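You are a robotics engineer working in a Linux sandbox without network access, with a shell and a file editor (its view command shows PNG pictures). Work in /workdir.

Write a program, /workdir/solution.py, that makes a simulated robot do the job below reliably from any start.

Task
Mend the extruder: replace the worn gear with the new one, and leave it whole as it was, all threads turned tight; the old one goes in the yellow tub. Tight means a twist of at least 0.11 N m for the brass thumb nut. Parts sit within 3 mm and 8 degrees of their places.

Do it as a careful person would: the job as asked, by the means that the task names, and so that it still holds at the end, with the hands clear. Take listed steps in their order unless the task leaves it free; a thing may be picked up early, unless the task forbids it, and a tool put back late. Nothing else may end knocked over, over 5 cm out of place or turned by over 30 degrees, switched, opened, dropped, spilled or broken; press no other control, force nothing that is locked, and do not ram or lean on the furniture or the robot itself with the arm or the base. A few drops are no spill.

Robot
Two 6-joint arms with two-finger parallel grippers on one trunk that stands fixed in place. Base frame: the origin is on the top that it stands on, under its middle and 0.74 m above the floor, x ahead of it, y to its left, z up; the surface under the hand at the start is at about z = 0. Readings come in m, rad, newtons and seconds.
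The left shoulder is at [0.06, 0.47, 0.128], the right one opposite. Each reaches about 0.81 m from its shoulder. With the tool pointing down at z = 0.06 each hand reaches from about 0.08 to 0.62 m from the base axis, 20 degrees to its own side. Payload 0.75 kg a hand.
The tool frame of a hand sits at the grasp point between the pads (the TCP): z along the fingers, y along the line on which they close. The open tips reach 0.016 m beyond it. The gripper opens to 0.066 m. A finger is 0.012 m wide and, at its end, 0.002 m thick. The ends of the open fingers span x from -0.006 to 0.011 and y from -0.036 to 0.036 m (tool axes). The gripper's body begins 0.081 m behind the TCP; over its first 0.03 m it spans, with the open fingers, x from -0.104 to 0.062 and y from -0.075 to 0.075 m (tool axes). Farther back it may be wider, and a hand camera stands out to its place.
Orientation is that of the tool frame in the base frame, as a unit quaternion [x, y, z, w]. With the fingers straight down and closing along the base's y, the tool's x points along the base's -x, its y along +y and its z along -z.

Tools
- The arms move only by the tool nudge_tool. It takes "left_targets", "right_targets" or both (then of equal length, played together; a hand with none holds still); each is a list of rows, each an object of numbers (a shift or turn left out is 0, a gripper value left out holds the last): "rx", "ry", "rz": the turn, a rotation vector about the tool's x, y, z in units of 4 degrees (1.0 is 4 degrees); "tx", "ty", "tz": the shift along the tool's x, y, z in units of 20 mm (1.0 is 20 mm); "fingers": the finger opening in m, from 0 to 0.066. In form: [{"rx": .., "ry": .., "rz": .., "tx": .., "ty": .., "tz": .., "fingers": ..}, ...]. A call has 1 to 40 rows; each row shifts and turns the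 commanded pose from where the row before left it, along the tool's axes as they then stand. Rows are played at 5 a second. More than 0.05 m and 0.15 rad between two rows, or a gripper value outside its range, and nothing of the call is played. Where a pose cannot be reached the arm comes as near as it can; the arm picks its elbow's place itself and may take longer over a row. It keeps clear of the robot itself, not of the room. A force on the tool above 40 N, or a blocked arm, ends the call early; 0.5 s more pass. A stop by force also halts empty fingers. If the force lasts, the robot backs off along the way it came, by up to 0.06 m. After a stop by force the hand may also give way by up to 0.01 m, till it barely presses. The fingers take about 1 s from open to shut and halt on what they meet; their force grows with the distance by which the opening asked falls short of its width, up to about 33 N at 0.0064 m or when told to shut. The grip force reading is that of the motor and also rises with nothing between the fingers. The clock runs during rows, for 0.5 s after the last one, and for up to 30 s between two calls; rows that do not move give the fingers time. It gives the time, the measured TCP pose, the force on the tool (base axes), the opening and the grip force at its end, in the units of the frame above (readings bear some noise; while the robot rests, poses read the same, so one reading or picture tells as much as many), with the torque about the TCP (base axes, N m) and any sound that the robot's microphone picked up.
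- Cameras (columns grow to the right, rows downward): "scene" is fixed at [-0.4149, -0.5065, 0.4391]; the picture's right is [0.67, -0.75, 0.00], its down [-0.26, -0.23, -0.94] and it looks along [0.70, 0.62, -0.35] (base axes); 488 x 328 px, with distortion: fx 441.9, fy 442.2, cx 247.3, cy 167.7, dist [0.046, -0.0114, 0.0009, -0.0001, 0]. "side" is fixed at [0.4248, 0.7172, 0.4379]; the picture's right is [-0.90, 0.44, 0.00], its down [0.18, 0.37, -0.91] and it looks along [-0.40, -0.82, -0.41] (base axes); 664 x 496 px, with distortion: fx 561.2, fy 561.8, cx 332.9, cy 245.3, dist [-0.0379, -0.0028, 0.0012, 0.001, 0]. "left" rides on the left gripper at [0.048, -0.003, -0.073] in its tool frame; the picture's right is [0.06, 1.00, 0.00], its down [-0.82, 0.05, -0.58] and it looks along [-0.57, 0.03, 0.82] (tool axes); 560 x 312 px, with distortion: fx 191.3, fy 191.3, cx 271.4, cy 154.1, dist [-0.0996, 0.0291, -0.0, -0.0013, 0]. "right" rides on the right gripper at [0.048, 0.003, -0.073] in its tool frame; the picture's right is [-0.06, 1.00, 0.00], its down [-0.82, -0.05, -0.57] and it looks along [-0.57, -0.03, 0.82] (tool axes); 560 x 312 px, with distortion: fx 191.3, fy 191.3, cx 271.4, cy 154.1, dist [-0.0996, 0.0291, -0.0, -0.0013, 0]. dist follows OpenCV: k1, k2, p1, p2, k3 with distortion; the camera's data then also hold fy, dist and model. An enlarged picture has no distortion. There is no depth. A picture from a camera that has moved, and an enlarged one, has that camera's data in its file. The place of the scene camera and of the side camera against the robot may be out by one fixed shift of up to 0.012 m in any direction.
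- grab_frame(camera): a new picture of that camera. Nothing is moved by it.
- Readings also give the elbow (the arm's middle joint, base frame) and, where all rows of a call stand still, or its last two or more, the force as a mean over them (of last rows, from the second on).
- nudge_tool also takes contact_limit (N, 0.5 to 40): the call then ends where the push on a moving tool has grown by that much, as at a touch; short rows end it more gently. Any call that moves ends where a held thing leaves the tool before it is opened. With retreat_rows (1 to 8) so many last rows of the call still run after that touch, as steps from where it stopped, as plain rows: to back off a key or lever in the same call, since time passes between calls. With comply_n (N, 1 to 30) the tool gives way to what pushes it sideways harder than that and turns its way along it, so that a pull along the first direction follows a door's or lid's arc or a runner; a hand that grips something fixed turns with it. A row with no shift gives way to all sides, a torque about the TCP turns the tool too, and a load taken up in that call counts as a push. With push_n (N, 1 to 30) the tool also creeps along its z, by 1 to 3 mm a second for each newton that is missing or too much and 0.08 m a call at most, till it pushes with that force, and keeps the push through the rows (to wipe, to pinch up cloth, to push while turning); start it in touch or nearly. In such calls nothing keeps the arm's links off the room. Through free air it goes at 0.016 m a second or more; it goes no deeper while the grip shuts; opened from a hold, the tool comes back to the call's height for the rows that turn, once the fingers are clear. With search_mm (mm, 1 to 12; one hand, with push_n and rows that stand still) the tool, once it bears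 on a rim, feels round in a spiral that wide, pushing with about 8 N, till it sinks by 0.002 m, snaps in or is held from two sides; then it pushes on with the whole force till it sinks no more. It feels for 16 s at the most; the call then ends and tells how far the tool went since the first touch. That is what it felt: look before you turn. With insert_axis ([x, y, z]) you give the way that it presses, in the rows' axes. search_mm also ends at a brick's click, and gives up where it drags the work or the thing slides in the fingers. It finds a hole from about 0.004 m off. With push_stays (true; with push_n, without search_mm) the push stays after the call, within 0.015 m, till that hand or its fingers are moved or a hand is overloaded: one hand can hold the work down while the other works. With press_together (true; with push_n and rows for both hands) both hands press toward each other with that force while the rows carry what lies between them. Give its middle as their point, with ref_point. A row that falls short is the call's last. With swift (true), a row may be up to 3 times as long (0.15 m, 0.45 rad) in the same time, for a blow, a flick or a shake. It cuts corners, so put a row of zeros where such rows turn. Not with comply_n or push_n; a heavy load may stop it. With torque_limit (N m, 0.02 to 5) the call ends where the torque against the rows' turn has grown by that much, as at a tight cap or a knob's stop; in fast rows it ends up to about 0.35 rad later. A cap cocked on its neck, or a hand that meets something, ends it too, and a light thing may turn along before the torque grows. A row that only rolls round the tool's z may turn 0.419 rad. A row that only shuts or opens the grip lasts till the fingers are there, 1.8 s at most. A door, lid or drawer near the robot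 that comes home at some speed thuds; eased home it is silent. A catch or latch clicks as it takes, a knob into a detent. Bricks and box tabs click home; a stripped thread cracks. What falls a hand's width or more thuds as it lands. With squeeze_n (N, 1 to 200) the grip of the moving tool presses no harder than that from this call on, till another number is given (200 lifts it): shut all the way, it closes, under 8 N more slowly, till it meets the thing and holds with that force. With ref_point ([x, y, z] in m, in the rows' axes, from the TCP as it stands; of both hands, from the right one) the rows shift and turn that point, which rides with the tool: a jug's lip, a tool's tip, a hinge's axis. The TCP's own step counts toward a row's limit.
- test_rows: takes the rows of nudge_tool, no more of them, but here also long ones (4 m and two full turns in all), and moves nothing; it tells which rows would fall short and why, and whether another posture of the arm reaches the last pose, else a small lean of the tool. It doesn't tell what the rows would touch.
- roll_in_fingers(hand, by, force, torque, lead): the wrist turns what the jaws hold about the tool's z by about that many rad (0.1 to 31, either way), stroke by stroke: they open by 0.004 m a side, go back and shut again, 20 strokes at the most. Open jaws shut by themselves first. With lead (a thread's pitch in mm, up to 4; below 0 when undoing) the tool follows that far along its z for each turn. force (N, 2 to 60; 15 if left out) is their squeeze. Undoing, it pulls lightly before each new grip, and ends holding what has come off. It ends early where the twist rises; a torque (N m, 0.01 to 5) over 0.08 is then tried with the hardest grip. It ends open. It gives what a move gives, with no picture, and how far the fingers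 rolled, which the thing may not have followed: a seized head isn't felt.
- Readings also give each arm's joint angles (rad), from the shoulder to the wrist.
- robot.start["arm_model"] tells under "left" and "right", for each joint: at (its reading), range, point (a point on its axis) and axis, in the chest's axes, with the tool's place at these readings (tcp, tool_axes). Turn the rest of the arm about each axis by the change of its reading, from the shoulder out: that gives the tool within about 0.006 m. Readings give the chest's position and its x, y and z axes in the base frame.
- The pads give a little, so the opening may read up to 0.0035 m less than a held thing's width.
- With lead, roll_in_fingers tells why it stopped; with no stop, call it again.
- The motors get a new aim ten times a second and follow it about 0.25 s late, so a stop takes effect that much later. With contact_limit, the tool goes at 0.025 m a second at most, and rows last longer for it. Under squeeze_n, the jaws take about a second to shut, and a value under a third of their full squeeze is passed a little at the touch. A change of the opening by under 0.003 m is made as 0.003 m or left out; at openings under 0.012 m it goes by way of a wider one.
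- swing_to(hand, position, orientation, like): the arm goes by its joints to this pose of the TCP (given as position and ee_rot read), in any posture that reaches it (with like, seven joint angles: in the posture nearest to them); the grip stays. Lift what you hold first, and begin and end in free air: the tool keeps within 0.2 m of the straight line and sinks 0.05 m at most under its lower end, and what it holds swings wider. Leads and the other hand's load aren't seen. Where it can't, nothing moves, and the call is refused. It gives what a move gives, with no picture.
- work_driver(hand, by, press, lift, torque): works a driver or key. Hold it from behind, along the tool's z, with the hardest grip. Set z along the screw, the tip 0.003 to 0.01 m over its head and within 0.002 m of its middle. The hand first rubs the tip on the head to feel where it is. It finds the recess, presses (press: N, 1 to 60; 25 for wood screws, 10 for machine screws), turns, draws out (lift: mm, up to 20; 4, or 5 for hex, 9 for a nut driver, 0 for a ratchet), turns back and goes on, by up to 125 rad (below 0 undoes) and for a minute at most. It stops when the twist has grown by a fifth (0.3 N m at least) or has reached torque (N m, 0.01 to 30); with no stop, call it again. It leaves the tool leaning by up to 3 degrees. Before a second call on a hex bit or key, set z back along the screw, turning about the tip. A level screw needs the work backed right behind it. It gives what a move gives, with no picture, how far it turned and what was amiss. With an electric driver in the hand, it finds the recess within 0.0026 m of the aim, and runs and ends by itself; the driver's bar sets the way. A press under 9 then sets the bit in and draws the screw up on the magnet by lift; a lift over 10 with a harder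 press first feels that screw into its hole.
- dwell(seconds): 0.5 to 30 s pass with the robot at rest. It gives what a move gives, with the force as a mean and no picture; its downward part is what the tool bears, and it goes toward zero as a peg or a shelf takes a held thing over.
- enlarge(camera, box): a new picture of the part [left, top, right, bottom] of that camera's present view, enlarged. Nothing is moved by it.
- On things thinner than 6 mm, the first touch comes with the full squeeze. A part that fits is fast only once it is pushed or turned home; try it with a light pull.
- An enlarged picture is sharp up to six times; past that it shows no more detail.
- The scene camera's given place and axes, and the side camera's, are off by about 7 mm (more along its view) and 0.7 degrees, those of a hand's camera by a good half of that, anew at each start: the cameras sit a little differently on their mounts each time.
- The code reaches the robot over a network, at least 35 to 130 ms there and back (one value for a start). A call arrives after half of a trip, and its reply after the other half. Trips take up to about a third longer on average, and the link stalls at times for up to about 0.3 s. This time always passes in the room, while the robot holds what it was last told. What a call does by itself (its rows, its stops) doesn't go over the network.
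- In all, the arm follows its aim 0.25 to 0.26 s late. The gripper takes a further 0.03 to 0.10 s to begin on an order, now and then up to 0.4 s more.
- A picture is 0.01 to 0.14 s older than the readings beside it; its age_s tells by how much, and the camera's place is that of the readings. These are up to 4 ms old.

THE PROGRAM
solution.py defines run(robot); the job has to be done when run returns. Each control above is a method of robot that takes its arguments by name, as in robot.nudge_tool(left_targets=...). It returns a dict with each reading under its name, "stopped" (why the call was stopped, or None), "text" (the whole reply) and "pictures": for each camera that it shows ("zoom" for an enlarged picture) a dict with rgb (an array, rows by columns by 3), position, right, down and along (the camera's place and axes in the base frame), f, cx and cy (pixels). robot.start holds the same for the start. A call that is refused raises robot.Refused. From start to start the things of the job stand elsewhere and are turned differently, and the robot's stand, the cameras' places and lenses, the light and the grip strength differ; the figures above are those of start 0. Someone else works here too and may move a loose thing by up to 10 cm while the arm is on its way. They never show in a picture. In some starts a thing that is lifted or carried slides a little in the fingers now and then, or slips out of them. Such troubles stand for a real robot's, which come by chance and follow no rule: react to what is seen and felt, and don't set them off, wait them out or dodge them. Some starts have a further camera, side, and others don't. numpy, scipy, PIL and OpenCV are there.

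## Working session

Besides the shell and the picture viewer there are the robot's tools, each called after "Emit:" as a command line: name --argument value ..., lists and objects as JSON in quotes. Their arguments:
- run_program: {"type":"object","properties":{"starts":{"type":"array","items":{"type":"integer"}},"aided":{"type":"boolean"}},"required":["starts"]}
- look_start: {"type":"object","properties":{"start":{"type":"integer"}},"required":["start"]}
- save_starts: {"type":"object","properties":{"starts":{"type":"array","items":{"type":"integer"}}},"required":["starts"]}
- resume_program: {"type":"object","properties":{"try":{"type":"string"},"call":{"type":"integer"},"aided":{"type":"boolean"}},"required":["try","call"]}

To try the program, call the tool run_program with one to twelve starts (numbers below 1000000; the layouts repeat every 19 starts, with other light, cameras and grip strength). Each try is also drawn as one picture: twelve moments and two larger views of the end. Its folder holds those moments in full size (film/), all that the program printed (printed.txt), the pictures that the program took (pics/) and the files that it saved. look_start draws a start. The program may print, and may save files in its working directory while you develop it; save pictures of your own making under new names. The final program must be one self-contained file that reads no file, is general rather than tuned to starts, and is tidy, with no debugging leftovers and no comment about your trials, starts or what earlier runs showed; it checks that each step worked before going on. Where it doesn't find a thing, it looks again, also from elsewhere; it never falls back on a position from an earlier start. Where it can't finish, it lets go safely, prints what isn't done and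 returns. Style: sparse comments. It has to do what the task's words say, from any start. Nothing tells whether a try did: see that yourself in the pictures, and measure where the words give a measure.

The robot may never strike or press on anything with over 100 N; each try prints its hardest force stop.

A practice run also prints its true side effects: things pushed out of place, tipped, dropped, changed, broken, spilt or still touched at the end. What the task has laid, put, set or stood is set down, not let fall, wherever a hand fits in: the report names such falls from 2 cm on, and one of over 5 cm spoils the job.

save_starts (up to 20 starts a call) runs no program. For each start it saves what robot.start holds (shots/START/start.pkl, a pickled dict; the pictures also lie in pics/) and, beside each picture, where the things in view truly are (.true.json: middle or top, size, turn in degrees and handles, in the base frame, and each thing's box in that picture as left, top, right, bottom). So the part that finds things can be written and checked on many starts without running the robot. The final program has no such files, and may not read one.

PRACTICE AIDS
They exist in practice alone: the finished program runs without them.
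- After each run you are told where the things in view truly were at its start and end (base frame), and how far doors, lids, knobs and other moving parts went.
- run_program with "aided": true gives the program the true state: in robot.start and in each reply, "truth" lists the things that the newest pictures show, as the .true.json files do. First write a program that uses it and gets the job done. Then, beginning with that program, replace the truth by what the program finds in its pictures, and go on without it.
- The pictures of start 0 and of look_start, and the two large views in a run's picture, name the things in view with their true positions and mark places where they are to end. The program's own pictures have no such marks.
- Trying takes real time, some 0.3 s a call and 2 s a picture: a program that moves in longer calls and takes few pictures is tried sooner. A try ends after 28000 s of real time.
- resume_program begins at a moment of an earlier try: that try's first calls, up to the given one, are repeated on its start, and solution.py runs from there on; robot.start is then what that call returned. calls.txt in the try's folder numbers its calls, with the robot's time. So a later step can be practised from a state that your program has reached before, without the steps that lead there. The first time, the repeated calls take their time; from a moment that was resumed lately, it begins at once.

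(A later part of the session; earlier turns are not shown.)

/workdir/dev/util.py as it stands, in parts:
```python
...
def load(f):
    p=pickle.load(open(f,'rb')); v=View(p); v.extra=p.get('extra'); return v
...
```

View /workdir/pics/m.png

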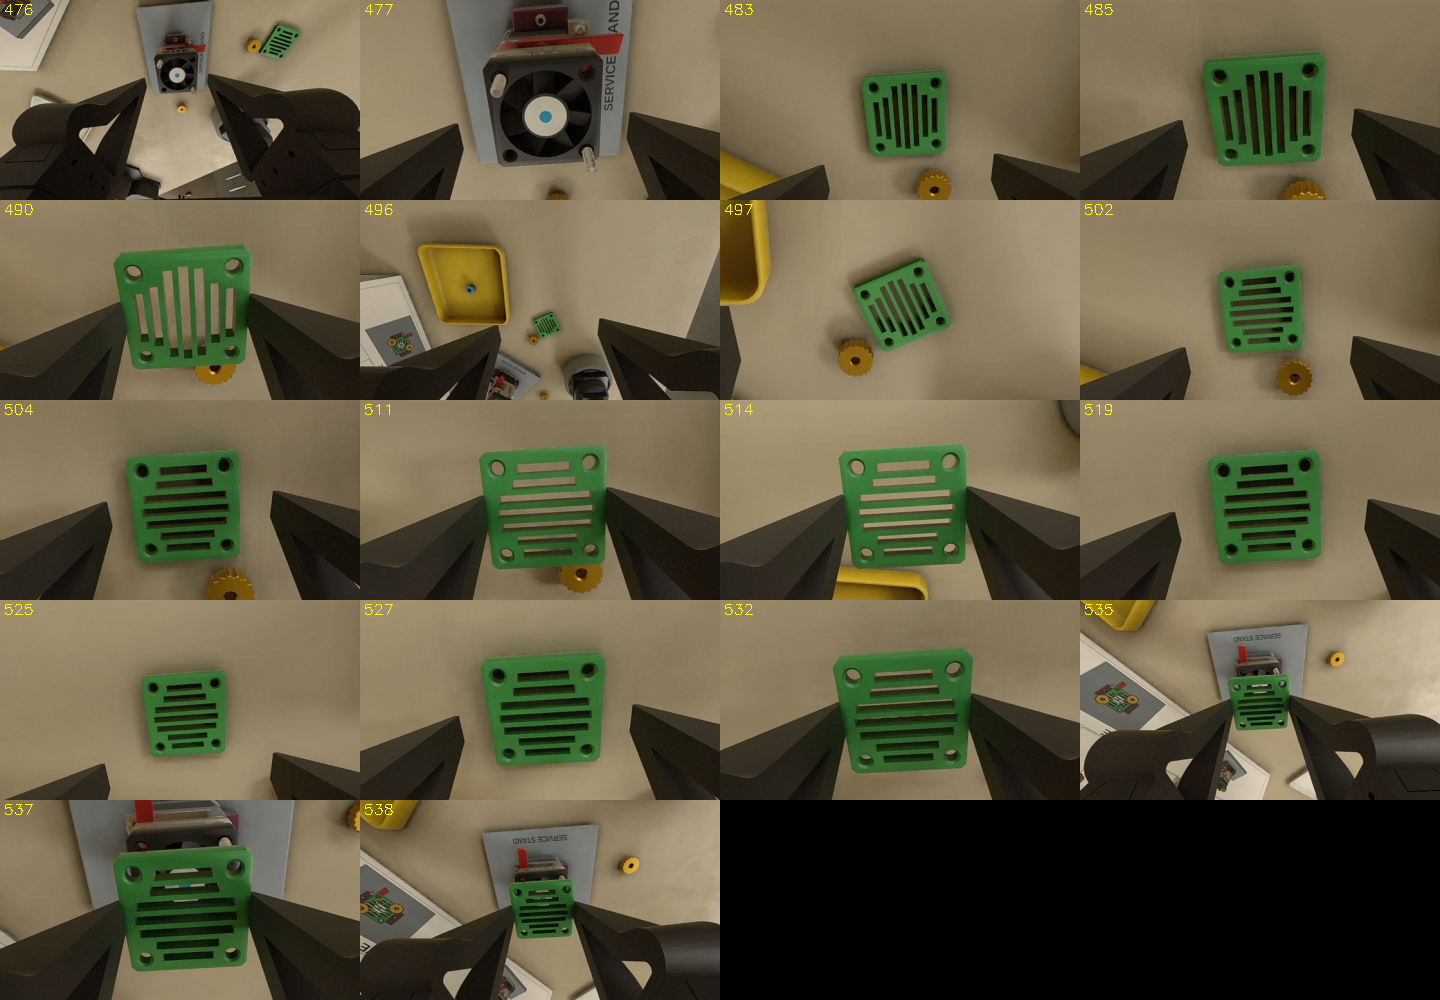

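```bash
cd /workdir && cp dev/clean_035.py solution.py && cmp solution.py runs/035_start114/solution.py && grep -n "#" solution.py | grep -v -- "----" ; grep -n "open(\|print(\|truth\|pickle" solution.py
```

```text
102:# Colour weights under which the inner side of an edge is the brighter one.
466:# Its base, the clamps, the motor, the studs, and the lever on either side.
841:# Doubts of a guessed pose: across, up (mm), tilt, yaw (degrees).
983:            # A held part hides too much to tell the stand's height and tilt.
1453:        print(f"Stopped: {trouble}. Not done: {'; '.join(words for words, _ in steps)}.")
1457:        print(f"The hand isn't clear: {trouble}.")
```

Emit:
run_program --starts '[115,116,117,118,119,120,121,122,123,124]'

```text
start 115: the program ran to its end; ended at 878 s after 659 calls; force stops 0; side effects: none; picture: runs/038_start115/film.png
truly, at the start (base frame, m): extruder motor middle [0.153, -0.081, 0.053], turned -45.0 degrees; idler lever middle [0.159, -0.097, 0.06], turned -45.0 degrees; aluminium spacer middle [0.131, -0.081, 0.06], turned -45.0 degrees; heat sink middle [0.153, -0.081, 0.076], turned -45.0 degrees; cooling fan middle [0.153, -0.081, 0.087], turned -45.0 degrees; fan guard middle [0.153, -0.081, 0.095], turned -45.0 degrees; new gear middle [0.348, 0.275, 0.012], turned -91.0 degrees; brass thumb nut middle [0.131, -0.081, 0.104], turned -45.0 degrees; brass thumb nut middle [0.175, -0.081, 0.104], turned -45.0 degrees; worn gear middle [0.153, -0.081, 0.06], turned -45.0 degrees; yellow tub top [0.313, -0.285, 0.004], turned -99.0 degrees; yellow tub middle [0.313, -0.285, 0.015], turned -99.0 degrees; extruder leaflet middle [0.585, -0.052, 0.133], turned -93.0 degrees; spare part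 dish middle [0.348, 0.275, 0.006], turned -91.0 degrees; teal t-shirt middle [0.507, -0.552, 0.048], its own corners (two of the hem, then the upper outer ends) [[0.413, -0.56, 0.007], [0.518, -0.533, 0.006], [0.427, -0.681, 0.016], [0.438, -0.493, 0.005]], the middle of its top edge [0.618, -0.584, 0.009], 12% lying open; wash basket middle [0.515, -0.575, 0.043], turned -90.0 degrees
truly, at the end (base frame, m): extruder motor middle [0.153, -0.081, 0.053], turned -45.0 degrees; idler lever middle [0.159, -0.097, 0.06], turned -45.0 degrees; aluminium spacer middle [0.131, -0.081, 0.06], turned -45.0 degrees; heat sink middle [0.153, -0.081, 0.076], turned -45.0 degrees; cooling fan middle [0.153, -0.081, 0.087], turned -45.0 degrees; fan guard middle [0.153, -0.081, 0.095], turned -45.0 degrees; new gear middle [0.153, -0.081, 0.06], turned 33.0 degrees; brass thumb nut middle [0.131, -0.081, 0.104], turned -29.0 degrees; brass thumb nut middle [0.175, -0.081, 0.104], turned -46.0 degrees; worn gear middle [0.316, -0.282, 0.012], turned -176.0 degrees; yellow tub top [0.313, -0.285, 0.004], turned -99.0 degrees; yellow tub middle [0.313, -0.285, 0.015], turned -99.0 degrees; spare part dish middle [0.348, 0.275, 0.006], turned -91.0 degrees; teal t-shirt middle [0.507, -0.552, 0.048], its own corners (two of the hem, then the upper outer ends) [[0.413, -0.56, 0.007], [0.518, -0.533, 0.006], [0.427, -0.681, 0.016], [0.438, -0.493, 0.005]], the middle of its top edge [0.618, -0.584, 0.009], 12% lying open; wash basket middle [0.515, -0.575, 0.043], turned -90.0 degrees

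start 116: the program ran to its end; ended at 348 s after 216 calls; force stops 0; side effects: none; picture: runs/038_start116/film.png
truly, at the start (base frame, m): extruder motor middle [0.245, -0.084, 0.053], turned -124.0 degrees; idler lever middle [0.23, -0.093, 0.06], turned -124.0 degrees; aluminium spacer middle [0.24, -0.063, 0.06], turned -124.0 degrees; heat sink middle [0.245, -0.084, 0.076], turned -124.0 degrees; cooling fan middle [0.245, -0.084, 0.087], turned -124.0 degrees; fan guard middle [0.245, -0.084, 0.095], turned -124.0 degrees; new gear middle [0.241, 0.195, 0.012], turned -128.0 degrees; brass thumb nut middle [0.24, -0.063, 0.104], turned -124.0 degrees; brass thumb nut middle [0.249, -0.106, 0.104], turned -124.0 degrees; worn gear middle [0.245, -0.084, 0.06], turned -124.0 degrees; yellow tub top [0.238, -0.277, 0.004], turned -107.0 degrees; extruder leaflet middle [0.453, -0.077, 0.133], turned -90.0 degrees; yellow tub middle [0.238, -0.277, 0.015], turned -107.0 degrees; spare part dish middle [0.241, 0.195, 0.006], turned -128.0 degrees; teal t-shirt middle [0.357, -0.602, 0.048], its own corners (two of the hem, then the upper outer ends) [[0.263, -0.611, 0.007], [0.367, -0.584, 0.006], [0.276, -0.732, 0.016], [0.288, -0.543, 0.005]], the middle of its top edge [0.467, -0.635, 0.009], 12% lying open; wash basket middle [0.365, -0.625, 0.043], turned -90.0 degrees
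truly, at the end (base frame, m): extruder motor middle [0.245, -0.084, 0.053], turned -124.0 degrees; idler lever middle [0.23, -0.093, 0.06], turned -124.0 degrees; aluminium spacer middle [0.24, -0.063, 0.06], turned -124.0 degrees; heat sink middle [0.245, -0.084, 0.076], turned -124.0 degrees; cooling fan middle [0.245, -0.084, 0.087], turned -124.0 degrees; fan guard middle [0.255, 0.037, 0.003], turned -111.0 degrees; new gear middle [0.241, 0.195, 0.012], turned -128.0 degrees; brass thumb nut middle [0.166, -0.024, 0.007], turned -103.0 degrees; brass thumb nut middle [0.151, -0.144, 0.007], turned -127.0 degrees; worn gear middle [0.245, -0.084, 0.06], turned -124.0 degrees; yellow tub top [0.238, -0.277, 0.004], turned -107.0 degrees; spare part dish middle [0.241, 0.195, 0.006], turned -128.0 degrees; extruder leaflet middle [0.453, -0.077, 0.133], turned -90.0 degrees; yellow tub middle [0.238, -0.277, 0.015], turned -107.0 degrees
Stopped: the right hand can't reach [250.  34. 150.]. Not done: take off the fan; take off the heat sink; put the worn gear in the tub; fit the new gear; fit the heat sink; fit the fan; fit the guard; fit the thumb nut; fit the thumb nut.
The hand isn't clear: the right hand can't reach [250.  34. 150.].

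start 117: the program ran to its end; ended at 820 s after 596 calls; force stops 0; side effects: none; picture: runs/038_start117/film.png
truly, at the start (base frame, m): extruder motor middle [0.287, -0.065, 0.053], turned -71.0 degrees; idler lever middle [0.285, -0.082, 0.06], turned -71.0 degrees; aluminium spacer middle [0.268, -0.055, 0.06], turned -71.0 degrees; heat sink middle [0.287, -0.065, 0.076], turned -71.0 degrees; cooling fan middle [0.287, -0.065, 0.087], turned -71.0 degrees; fan guard middle [0.287, -0.065, 0.095], turned -71.0 degrees; new gear middle [0.247, 0.238, 0.012], turned -81.0 degrees; brass thumb nut middle [0.268, -0.055, 0.104], turned -71.0 degrees; brass thumb nut middle [0.307, -0.075, 0.104], turned -71.0 degrees; worn gear middle [0.287, -0.065, 0.06], turned -71.0 degrees; yellow tub top [0.334, -0.258, 0.004], turned -96.0 degrees; extruder leaflet middle [0.506, 0.057, 0.133], turned -84.0 degrees; yellow tub middle [0.334, -0.258, 0.015], turned -96.0 degrees; spare part dish middle [0.247, 0.238, 0.006], turned -81.0 degrees; teal t-shirt middle [0.407, -0.552, 0.048], its own corners (two of the hem, then the upper outer ends) [[0.313, -0.561, 0.007], [0.417, -0.534, 0.006], [0.326, -0.682, 0.016], [0.338, -0.493, 0.005]], the middle of its top edge [0.517, -0.585, 0.009], 12% lying open; wash basket middle [0.415, -0.575, 0.043], turned -90.0 degrees
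truly, at the end (base frame, m): extruder motor middle [0.287, -0.065, 0.053], turned -71.0 degrees; idler lever middle [0.285, -0.082, 0.06], turned -71.0 degrees; aluminium spacer middle [0.268, -0.055, 0.06], turned -71.0 degrees; heat sink middle [0.288, -0.065, 0.076], turned -71.0 degrees; cooling fan middle [0.288, -0.065, 0.087], turned -71.0 degrees; fan guard middle [0.288, -0.065, 0.095], turned -71.0 degrees; new gear middle [0.288, -0.065, 0.06], turned -54.0 degrees; brass thumb nut middle [0.268, -0.055, 0.104], turned -69.0 degrees; brass thumb nut middle [0.307, -0.075, 0.104], turned -69.0 degrees; worn gear middle [0.336, -0.256, 0.012], turned -176.0 degrees; yellow tub top [0.334, -0.257, 0.004], turned -96.0 degrees; spare part dish middle [0.247, 0.238, 0.006], turned -81.0 degrees; yellow tub middle [0.334, -0.257, 0.015], turned -96.0 degrees; teal t-shirt middle [0.407, -0.552, 0.048], its own corners (two of the hem, then the upper outer ends) [[0.313, -0.561, 0.007], [0.417, -0.534, 0.006], [0.326, -0.682, 0.016], [0.338, -0.493, 0.005]], the middle of its top edge [0.517, -0.585, 0.009], 12% lying open; wash basket middle [0.415, -0.575, 0.043], turned -90.0 degrees

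start 118: the program ran to its end; ended at 848 s after 625 calls; force stops 0; side effects: none; picture: runs/038_start118/film.png
truly, at the start (base frame, m): extruder motor middle [0.214, -0.04, 0.053], turned -102.0 degrees; idler lever middle [0.203, -0.053, 0.06], turned -102.0 degrees; aluminium spacer middle [0.202, -0.021, 0.06], turned -102.0 degrees; heat sink middle [0.214, -0.04, 0.076], turned -102.0 degrees; cooling fan middle [0.214, -0.04, 0.087], turned -102.0 degrees; fan guard middle [0.214, -0.04, 0.095], turned -102.0 degrees; new gear middle [0.289, 0.274, 0.012], turned -80.0 degrees; brass thumb nut middle [0.202, -0.021, 0.104], turned -102.0 degrees; brass thumb nut middle [0.226, -0.058, 0.104], turned -102.0 degrees; worn gear middle [0.214, -0.04, 0.06], turned -102.0 degrees; yellow tub top [0.245, -0.247, 0.004], turned -95.0 degrees; yellow tub middle [0.245, -0.247, 0.015], turned -95.0 degrees; extruder leaflet middle [0.49, -0.031, 0.133], turned -88.0 degrees; spare part dish middle [0.289, 0.274, 0.006], turned -80.0 degrees; teal t-shirt middle [0.407, -0.552, 0.048], its own corners (two of the hem, then the upper outer ends) [[0.313, -0.561, 0.007], [0.417, -0.534, 0.006], [0.326, -0.682, 0.016], [0.338, -0.493, 0.005]], the middle of its top edge [0.517, -0.585, 0.009], 12% lying open
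truly, at the end (base frame, m): extruder motor middle [0.213, -0.04, 0.053], turned -102.0 degrees; idler lever middle [0.202, -0.054, 0.06], turned -102.0 degrees; aluminium spacer middle [0.201, -0.022, 0.06], turned -102.0 degrees; heat sink middle [0.213, -0.039, 0.076], turned -102.0 degrees; cooling fan middle [0.213, -0.04, 0.087], turned -102.0 degrees; fan guard middle [0.213, -0.04, 0.095], turned -102.0 degrees; new gear middle [0.213, -0.04, 0.06], turned -115.0 degrees; brass thumb nut middle [0.201, -0.022, 0.104], turned 178.0 degrees; brass thumb nut middle [0.225, -0.058, 0.104], turned -140.0 degrees; worn gear middle [0.246, -0.244, 0.012], turned -165.0 degrees; yellow tub top [0.246, -0.246, 0.004], turned -95.0 degrees; yellow tub middle [0.246, -0.246, 0.015], turned -95.0 degrees; spare part dish middle [0.289, 0.274, 0.006], turned -80.0 degrees; teal t-shirt middle [0.407, -0.552, 0.048], its own corners (two of the hem, then the upper outer ends) [[0.313, -0.561, 0.007], [0.417, -0.534, 0.006], [0.326, -0.682, 0.016], [0.338, -0.493, 0.005]], the middle of its top edge [0.517, -0.585, 0.009], 12% lying open; wash basket middle [0.415, -0.575, 0.043], turned -90.0 degrees

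start 119: the program ran to its end; ended at 917 s after 689 calls; force stops 0; side effects: none; picture: runs/038_start119/film.png
truly, at the start (base frame, m): extruder motor middle [0.25, -0.054, 0.053], turned -102.0 degrees; idler lever middle [0.239, -0.067, 0.06], turned -102.0 degrees; aluminium spacer middle [0.238, -0.035, 0.06], turned -102.0 degrees; heat sink middle [0.25, -0.054, 0.076], turned -102.0 degrees; cooling fan middle [0.25, -0.054, 0.087], turned -102.0 degrees; fan guard middle [0.25, -0.054, 0.095], turned -102.0 degrees; new gear middle [0.128, 0.19, 0.012], turned -123.0 degrees; brass thumb nut middle [0.238, -0.035, 0.104], turned -102.0 degrees; brass thumb nut middle [0.262, -0.072, 0.104], turned -102.0 degrees; worn gear middle [0.25, -0.054, 0.06], turned -102.0 degrees; yellow tub top [0.225, -0.266, 0.004], turned -111.0 degrees; extruder leaflet middle [0.43, 0.005, 0.133], turned -90.0 degrees; yellow tub middle [0.225, -0.266, 0.015], turned -111.0 degrees; spare part dish middle [0.128, 0.19, 0.006], turned -123.0 degrees; teal t-shirt middle [0.307, -0.552, 0.048], its own corners (two of the hem, then the upper outer ends) [[0.213, -0.561, 0.007], [0.318, -0.533, 0.006], [0.227, -0.681, 0.016], [0.238, -0.493, 0.005]], the middle of its top edge [0.418, -0.585, 0.009], 12% lying open
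truly, at the end (base frame, m): extruder motor middle [0.251, -0.057, 0.053], turned -105.0 degrees; idler lever middle [0.24, -0.07, 0.06], turned -105.0 degrees; aluminium spacer middle [0.24, -0.038, 0.06], turned -105.0 degrees; heat sink middle [0.251, -0.057, 0.076], turned -105.0 degrees; cooling fan middle [0.251, -0.057, 0.087], turned -104.0 degrees; fan guard middle [0.251, -0.057, 0.095], turned -104.0 degrees; new gear middle [0.251, -0.057, 0.06], turned -72.0 degrees; brass thumb nut middle [0.24, -0.039, 0.104], turned -147.0 degrees; brass thumb nut middle [0.262, -0.076, 0.104], turned -156.0 degrees; worn gear middle [0.226, -0.261, 0.012], turned -161.0 degrees; yellow tub top [0.226, -0.265, 0.004], turned -111.0 degrees; yellow tub middle [0.226, -0.265, 0.015], turned -111.0 degrees; teal t-shirt middle [0.307, -0.552, 0.048], its own corners (two of the hem, then the upper outer ends) [[0.213, -0.561, 0.007], [0.318, -0.533, 0.006], [0.227, -0.681, 0.016], [0.238, -0.493, 0.005]], the middle of its top edge [0.418, -0.585, 0.009], 12% lying open; wash basket middle [0.315, -0.575, 0.043], turned -90.0 degrees; spare part dish middle [0.128, 0.19, 0.006], turned -123.0 degrees

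start 120: the program ran to its end; ended at 909 s after 686 calls; force stops 0; side effects: none; picture: runs/038_start120/film.png
truly, at the start (base frame, m): extruder motor middle [0.211, 0.018, 0.053], turned -101.0 degrees; idler lever middle [0.2, 0.004, 0.06], turned -101.0 degrees; aluminium spacer middle [0.199, 0.036, 0.06], turned -101.0 degrees; heat sink middle [0.211, 0.018, 0.076], turned -101.0 degrees; cooling fan middle [0.211, 0.018, 0.087], turned -101.0 degrees; fan guard middle [0.211, 0.018, 0.095], turned -101.0 degrees; new gear middle [0.162, 0.193, 0.012], turned -73.0 degrees; brass thumb nut middle [0.199, 0.036, 0.104], turned -101.0 degrees; brass thumb nut middle [0.223, -0.001, 0.104], turned -101.0 degrees; worn gear middle [0.211, 0.018, 0.06], turned -101.0 degrees; yellow tub top [0.203, -0.288, 0.004], turned -64.0 degrees; extruder leaflet middle [0.446, -0.058, 0.133], turned -96.0 degrees; yellow tub middle [0.203, -0.288, 0.015], turned -64.0 degrees; spare part dish middle [0.162, 0.193, 0.006], turned -73.0 degrees; teal t-shirt middle [0.357, -0.552, 0.048], its own corners (two of the hem, then the upper outer ends) [[0.263, -0.561, 0.007], [0.368, -0.533, 0.006], [0.277, -0.681, 0.016], [0.288, -0.493, 0.005]], the middle of its top edge [0.468, -0.585, 0.009], 12% lying open
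truly, at the end (base frame, m): extruder motor middle [0.213, 0.02, 0.053], turned -99.0 degrees; idler lever middle [0.203, 0.005, 0.06], turned -99.0 degrees; aluminium spacer middle [0.2, 0.037, 0.06], turned -99.0 degrees; heat sink middle [0.213, 0.02, 0.076], turned -99.0 degrees; cooling fan middle [0.213, 0.02, 0.087], turned -99.0 degrees; fan guard middle [0.213, 0.02, 0.095], turned -99.0 degrees; new gear middle [0.213, 0.02, 0.06], turned -63.0 degrees; brass thumb nut middle [0.2, 0.037, 0.104], turned 143.0 degrees; brass thumb nut middle [0.226, 0.002, 0.104], turned 155.0 degrees; worn gear middle [0.204, -0.284, 0.012], turned -160.0 degrees; yellow tub top [0.203, -0.288, 0.004], turned -64.0 degrees; yellow tub middle [0.203, -0.288, 0.015], turned -64.0 degrees; teal t-shirt middle [0.357, -0.552, 0.048], its own corners (two of the hem, then the upper outer ends) [[0.263, -0.561, 0.007], [0.368, -0.533, 0.006], [0.277, -0.681, 0.016], [0.288, -0.493, 0.005]], the middle of its top edge [0.468, -0.585, 0.009], 12% lying open; spare part dish middle [0.162, 0.193, 0.006], turned -73.0 degrees; wash basket middle [0.365, -0.575, 0.043], turned -90.0 degrees

start 121: the program ran to its end; ended at 913 s after 673 calls; force stops 0; side effects: none; picture: runs/038_start121/film.png
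truly, at the start (base frame, m): extruder motor middle [0.206, 0.009, 0.053], turned -80.0 degrees; idler lever middle [0.201, -0.008, 0.06], turned -80.0 degrees; aluminium spacer middle [0.188, 0.022, 0.06], turned -80.0 degrees; heat sink middle [0.206, 0.009, 0.076], turned -80.0 degrees; cooling fan middle [0.206, 0.009, 0.087], turned -80.0 degrees; fan guard middle [0.206, 0.009, 0.095], turned -80.0 degrees; new gear middle [0.219, 0.229, 0.012], turned -123.0 degrees; brass thumb nut middle [0.188, 0.022, 0.104], turned -80.0 degrees; brass thumb nut middle [0.224, -0.003, 0.104], turned -80.0 degrees; yellow tub top [0.24, -0.193, 0.004], turned -87.0 degrees; extruder leaflet middle [0.5, -0.042, 0.133], turned -87.0 degrees; spare part dish middle [0.219, 0.229, 0.006], turned -123.0 degrees; yellow tub middle [0.24, -0.193, 0.015], turned -87.0 degrees; teal t-shirt middle [0.407, -0.502, 0.048], its own corners (two of the hem, then the upper outer ends) [[0.313, -0.511, 0.007], [0.417, -0.484, 0.006], [0.326, -0.632, 0.016], [0.338, -0.443, 0.005]], the middle of its top edge [0.517, -0.535, 0.009], 12% lying open
truly, at the end (base frame, m): extruder motor middle [0.206, 0.009, 0.053], turned -80.0 degrees; idler lever middle [0.201, -0.007, 0.06], turned -80.0 degrees; aluminium spacer middle [0.188, 0.022, 0.06], turned -80.0 degrees; heat sink middle [0.206, 0.01, 0.076], turned -80.0 degrees; cooling fan middle [0.206, 0.009, 0.087], turned -79.0 degrees; fan guard middle [0.205, 0.009, 0.095], turned -80.0 degrees; new gear middle [0.206, 0.009, 0.06], turned -104.0 degrees; brass thumb nut middle [0.188, 0.022, 0.104], turned -156.0 degrees; brass thumb nut middle [0.224, -0.003, 0.104], turned -154.0 degrees; worn gear middle [0.243, -0.19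, 0.012], turned -156.0 degrees; yellow tub top [0.241, -0.191, 0.004], turned -87.0 degrees; spare part dish middle [0.219, 0.229, 0.006], turned -123.0 degrees; teal t-shirt middle [0.407, -0.502, 0.048], its own corners (two of the hem, then the upper outer ends) [[0.313, -0.511, 0.007], [0.417, -0.484, 0.006], [0.326, -0.632, 0.016], [0.338, -0.443, 0.005]], the middle of its top edge [0.517, -0.535, 0.009], 12% lying open; yellow tub middle [0.241, -0.191, 0.015], turned -87.0 degrees; wash basket middle [0.415, -0.525, 0.043], turned -90.0 degrees

start 122: the program ran to its end; ended at 830 s after 608 calls; force stops 0; side effects: none; picture: runs/038_start122/film.png
truly, at the start (base frame, m): extruder motor middle [0.142, -0.092, 0.053], turned -136.0 degrees; idler lever middle [0.125, -0.097, 0.06], turned -136.0 degrees; aluminium spacer middle [0.142, -0.07, 0.06], turned -136.0 degrees; heat sink middle [0.142, -0.092, 0.076], turned -136.0 degrees; cooling fan middle [0.142, -0.092, 0.087], turned -136.0 degrees; fan guard middle [0.142, -0.092, 0.095], turned -136.0 degrees; new gear middle [0.123, 0.233, 0.012], turned -98.0 degrees; brass thumb nut middle [0.142, -0.07, 0.104], turned -136.0 degrees; brass thumb nut middle [0.141, -0.114, 0.104], turned -136.0 degrees; yellow tub top [0.14, -0.29, 0.004], turned -68.0 degrees; extruder leaflet middle [0.391, -0.143, 0.133], turned -100.0 degrees; yellow tub middle [0.14, -0.29, 0.015], turned -68.0 degrees; teal t-shirt middle [0.307, -0.602, 0.048], its own corners (two of the hem, then the upper outer ends) [[0.213, -0.611, 0.007], [0.317, -0.584, 0.006], [0.226, -0.732, 0.016], [0.238, -0.543, 0.005]], the middle of its top edge [0.417, -0.635, 0.009], 12% lying open; spare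 part dish middle [0.123, 0.233, 0.006], turned -98.0 degrees; wash basket middle [0.315, -0.625, 0.043], turned -90.0 degrees
truly, at the end (base frame, m): extruder motor middle [0.142, -0.092, 0.053], turned -136.0 degrees; idler lever middle [0.125, -0.097, 0.06], turned -136.0 degrees; aluminium spacer middle [0.142, -0.07, 0.06], turned -136.0 degrees; heat sink middle [0.142, -0.092, 0.076], turned -136.0 degrees; cooling fan middle [0.142, -0.092, 0.087], turned -136.0 degrees; fan guard middle [0.142, -0.092, 0.095], turned -136.0 degrees; new gear middle [0.142, -0.092, 0.06], turned -89.0 degrees; brass thumb nut middle [0.142, -0.07, 0.104], turned 143.0 degrees; brass thumb nut middle [0.141, -0.114, 0.104], turned -130.0 degrees; worn gear middle [0.143, -0.284, 0.012], turned -147.0 degrees; yellow tub top [0.14, -0.289, 0.004], turned -68.0 degrees; yellow tub middle [0.14, -0.289, 0.015], turned -68.0 degrees; spare part dish middle [0.123, 0.233, 0.006], turned -98.0 degrees; teal t-shirt middle [0.307, -0.602, 0.048], its own corners (two of the hem, then the upper outer ends) [[0.213, -0.611, 0.007], [0.317, -0.584, 0.006], [0.226, -0.732, 0.016], [0.238, -0.543, 0.005]], the middle of its top edge [0.417, -0.635, 0.009], 12% lying open; wash basket middle [0.315, -0.625, 0.043], turned -90.0 degrees; extruder leaflet middle [0.391, -0.143, 0.133], turned -100.0 degrees

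start 123: the program ran to its end; ended at 890 s after 637 calls; force stops 0; side effects: none; picture: runs/038_start123/film.png
truly, at the start (base frame, m): extruder motor middle [0.195, 0.066, 0.053], turned -123.0 degrees; idler lever middle [0.18, 0.057, 0.06], turned -123.0 degrees; aluminium spacer middle [0.19, 0.087, 0.06], turned -123.0 degrees; heat sink middle [0.195, 0.066, 0.076], turned -123.0 degrees; cooling fan middle [0.195, 0.066, 0.087], turned -123.0 degrees; fan guard middle [0.195, 0.066, 0.095], turned -123.0 degrees; new gear middle [0.188, 0.273, 0.012], turned -79.0 degrees; brass thumb nut middle [0.19, 0.087, 0.104], turned -123.0 degrees; brass thumb nut middle [0.2, 0.044, 0.104], turned -123.0 degrees; worn gear middle [0.195, 0.066, 0.06], turned -123.0 degrees; yellow tub top [0.178, -0.26, 0.004], turned -103.0 degrees; extruder leaflet middle [0.392, 0.04, 0.133], turned -89.0 degrees; spare part dish middle [0.188, 0.273, 0.006], turned -79.0 degrees; yellow tub middle [0.178, -0.26, 0.015], turned -103.0 degrees
truly, at the end (base frame, m): extruder motor middle [0.194, 0.066, 0.053], turned -123.0 degrees; idler lever middle [0.18, 0.057, 0.06], turned -123.0 degrees; aluminium spacer middle [0.19, 0.087, 0.06], turned -123.0 degrees; heat sink middle [0.195, 0.065, 0.076], turned -123.0 degrees; cooling fan middle [0.195, 0.066, 0.087], turned -123.0 degrees; fan guard middle [0.195, 0.066, 0.095], turned -123.0 degrees; new gear middle [0.195, 0.066, 0.06], turned -106.0 degrees; brass thumb nut middle [0.19, 0.087, 0.104], turned 89.0 degrees; brass thumb nut middle [0.199, 0.044, 0.104], turned -149.0 degrees; worn gear middle [0.179, -0.255, 0.012], turned -147.0 degrees; yellow tub top [0.178, -0.259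, 0.004], turned -103.0 degrees; teal t-shirt middle [0.307, -0.552, 0.048], its own corners (two of the hem, then the upper outer ends) [[0.213, -0.561, 0.007], [0.317, -0.534, 0.006], [0.226, -0.682, 0.016], [0.238, -0.493, 0.005]], the middle of its top edge [0.417, -0.585, 0.009], 12% lying open; yellow tub middle [0.178, -0.259, 0.015], turned -103.0 degrees; spare part dish middle [0.188, 0.273, 0.006], turned -79.0 degrees; wash basket middle [0.315, -0.575, 0.043], turned -90.0 degrees; extruder leaflet middle [0.392, 0.04, 0.133], turned -89.0 degrees

start 124: the program ran to its end; ended at 856 s after 640 calls; force stops 0; side effects: none; picture: runs/038_start124/film.png
truly, at the start (base frame, m): extruder motor middle [0.206, 0.101, 0.053], turned -94.0 degrees; idler lever middle [0.198, 0.086, 0.06], turned -94.0 degrees; aluminium spacer middle [0.192, 0.118, 0.06], turned -94.0 degrees; heat sink middle [0.207, 0.101, 0.076], turned -94.0 degrees; cooling fan middle [0.207, 0.101, 0.087], turned -94.0 degrees; fan guard middle [0.207, 0.101, 0.095], turned -94.0 degrees; new gear middle [0.333, 0.263, 0.012], turned -105.0 degrees; brass thumb nut middle [0.192, 0.118, 0.104], turned -94.0 degrees; brass thumb nut middle [0.221, 0.085, 0.104], turned -94.0 degrees; worn gear middle [0.207, 0.101, 0.06], turned -94.0 degrees; yellow tub top [0.256, -0.229, 0.004], turned -51.0 degrees; spare part dish middle [0.333, 0.263, 0.006], turned -105.0 degrees; extruder leaflet middle [0.509, -0.059, 0.133], turned -96.0 degrees; yellow tub middle [0.256, -0.229, 0.015], turned -51.0 degrees
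truly, at the end (base frame, m): extruder motor middle [0.208, 0.102, 0.053], turned -93.0 degrees; idler lever middle [0.199, 0.087, 0.06], turned -93.0 degrees; aluminium spacer middle [0.193, 0.118, 0.06], turned -93.0 degrees; heat sink middle [0.207, 0.102, 0.076], turned -93.0 degrees; cooling fan middle [0.208, 0.102, 0.087], turned -93.0 degrees; fan guard middle [0.208, 0.102, 0.095], turned -93.0 degrees; new gear middle [0.208, 0.102, 0.06], turned -135.0 degrees; brass thumb nut middle [0.193, 0.118, 0.104], turned -179.0 degrees; brass thumb nut middle [0.222, 0.086, 0.104], turned -178.0 degrees; worn gear middle [0.26, -0.226, 0.012], turned -128.0 degrees; yellow tub top [0.256, -0.228, 0.004], turned -51.0 degrees; yellow tub middle [0.256, -0.228, 0.015], turned -51.0 degrees; spare part dish middle [0.333, 0.263, 0.006], turned -105.0 degrees; teal t-shirt middle [0.407, -0.552, 0.048], its own corners (two of the hem, then the upper outer ends) [[0.313, -0.561, 0.007], [0.417, -0.534, 0.006], [0.326, -0.682, 0.016], [0.338, -0.493, 0.005]], the middle of its top edge [0.517, -0.585, 0.009], 12% lying open; wash basket middle [0.415, -0.575, 0.043], turned -90.0 degrees
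```

```bash
cd /workdir && cmp solution.py dev/clean_035.py && cat src/*.py | cmp - solution.py && echo "solution == src == clean_035"; for d in runs/038_start*; do echo -n "$d: $(wc -l < $d/calls.txt) calls; printed $(wc -c < $d/printed.txt) bytes; swings: "; grep swing $d/calls.txt | awk '{printf "%s ", $1}'; echo; done; tail -n 26 runs/038_start116/calls.txt | tr '\n' ';'; echo; python3 - <<'EOF'
import json,glob,numpy as np
np.set_printoptions(precision=2,suppress=True)
fs=sorted(glob.glob('/workdir/runs/038_start116/pics/*zoom.json'))
for f in fs[-7:]:
    d=json.load(open(f)); print(f.split('/')[-1], 1000*np.array(d['position']), np.round(d['along'],2), np.round(d['right'],2))
EOF
```

```text
solution == src == clean_035
runs/038_start115: 659 calls; printed 0 bytes; swings: 1 2 
runs/038_start116: 216 calls; printed 306 bytes; swings: 1 2 183 
runs/038_start117: 596 calls; printed 0 bytes; swings: 1 2 
runs/038_start118: 625 calls; printed 0 bytes; swings: 1 2 
runs/038_start119: 689 calls; printed 0 bytes; swings: 1 2 
runs/038_start120: 686 calls; printed 0 bytes; swings: 1 2 190 
runs/038_start121: 673 calls; printed 0 bytes; swings: 1 2 
runs/038_start122: 608 calls; printed 0 bytes; swings: 1 2 
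runs/038_start123: 637 calls; printed 0 bytes; swings: 1 2 
runs/038_start124: 640 calls; printed 0 bytes; swings: 1 2 
191 317.8 s nudge_tool;192 318.0 s enlarge;193 320.0 s nudge_tool;194 320.1 s enlarge;195 321.6 s nudge_tool;196 322.9 s nudge_tool;197 324.9 s nudge_tool;198 326.4 s nudge_tool;199 326.5 s enlarge;200 330.1 s nudge_tool;201 330.9 s nudge_tool;202 331.1 s enlarge;203 334.0 s nudge_tool;204 335.7 s nudge_tool;205 336.9 s nudge_tool;206 338.5 s nudge_tool;207 338.6 s enlarge;208 339.7 s nudge_tool;209 340.8 s nudge_tool;210 341.9 s nudge_tool;211 342.9 s nudge_tool;212 344.0 s nudge_tool;213 345.2 s nudge_tool;214 346.3 s nudge_tool;215 347.4 s nudge_tool;216 348.3 s nudge_tool;
221_zoom.json [ 204.1 -106.6  320.1] [ 0.19  0.51 -0.84] [-0.93  0.36  0.01]
222_zoom.json [ 203.9 -106.9  320.1] [ 0.19  0.51 -0.84] [-0.93  0.36  0.01]
227_zoom.json [235.8 -29.3 156.5] [ 0.22  0.52 -0.83] [-0.92  0.4   0.01]
229_zoom.json [240.4 -19.4 104.2] [ 0.19  0.45 -0.87] [-0.91  0.42  0.02]
235_zoom.json [240.4 -23.4 117. ] [ 0.2   0.45 -0.87] [-0.91  0.41  0.01]
238_zoom.json [241.7  -6.3 222.3] [ 0.19  0.53 -0.83] [-0.93  0.36  0.01]
243_zoom.json [244.9  -0.1 119.2] [ 0.17  0.45 -0.88] [-0.93  0.36  0.01]
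```

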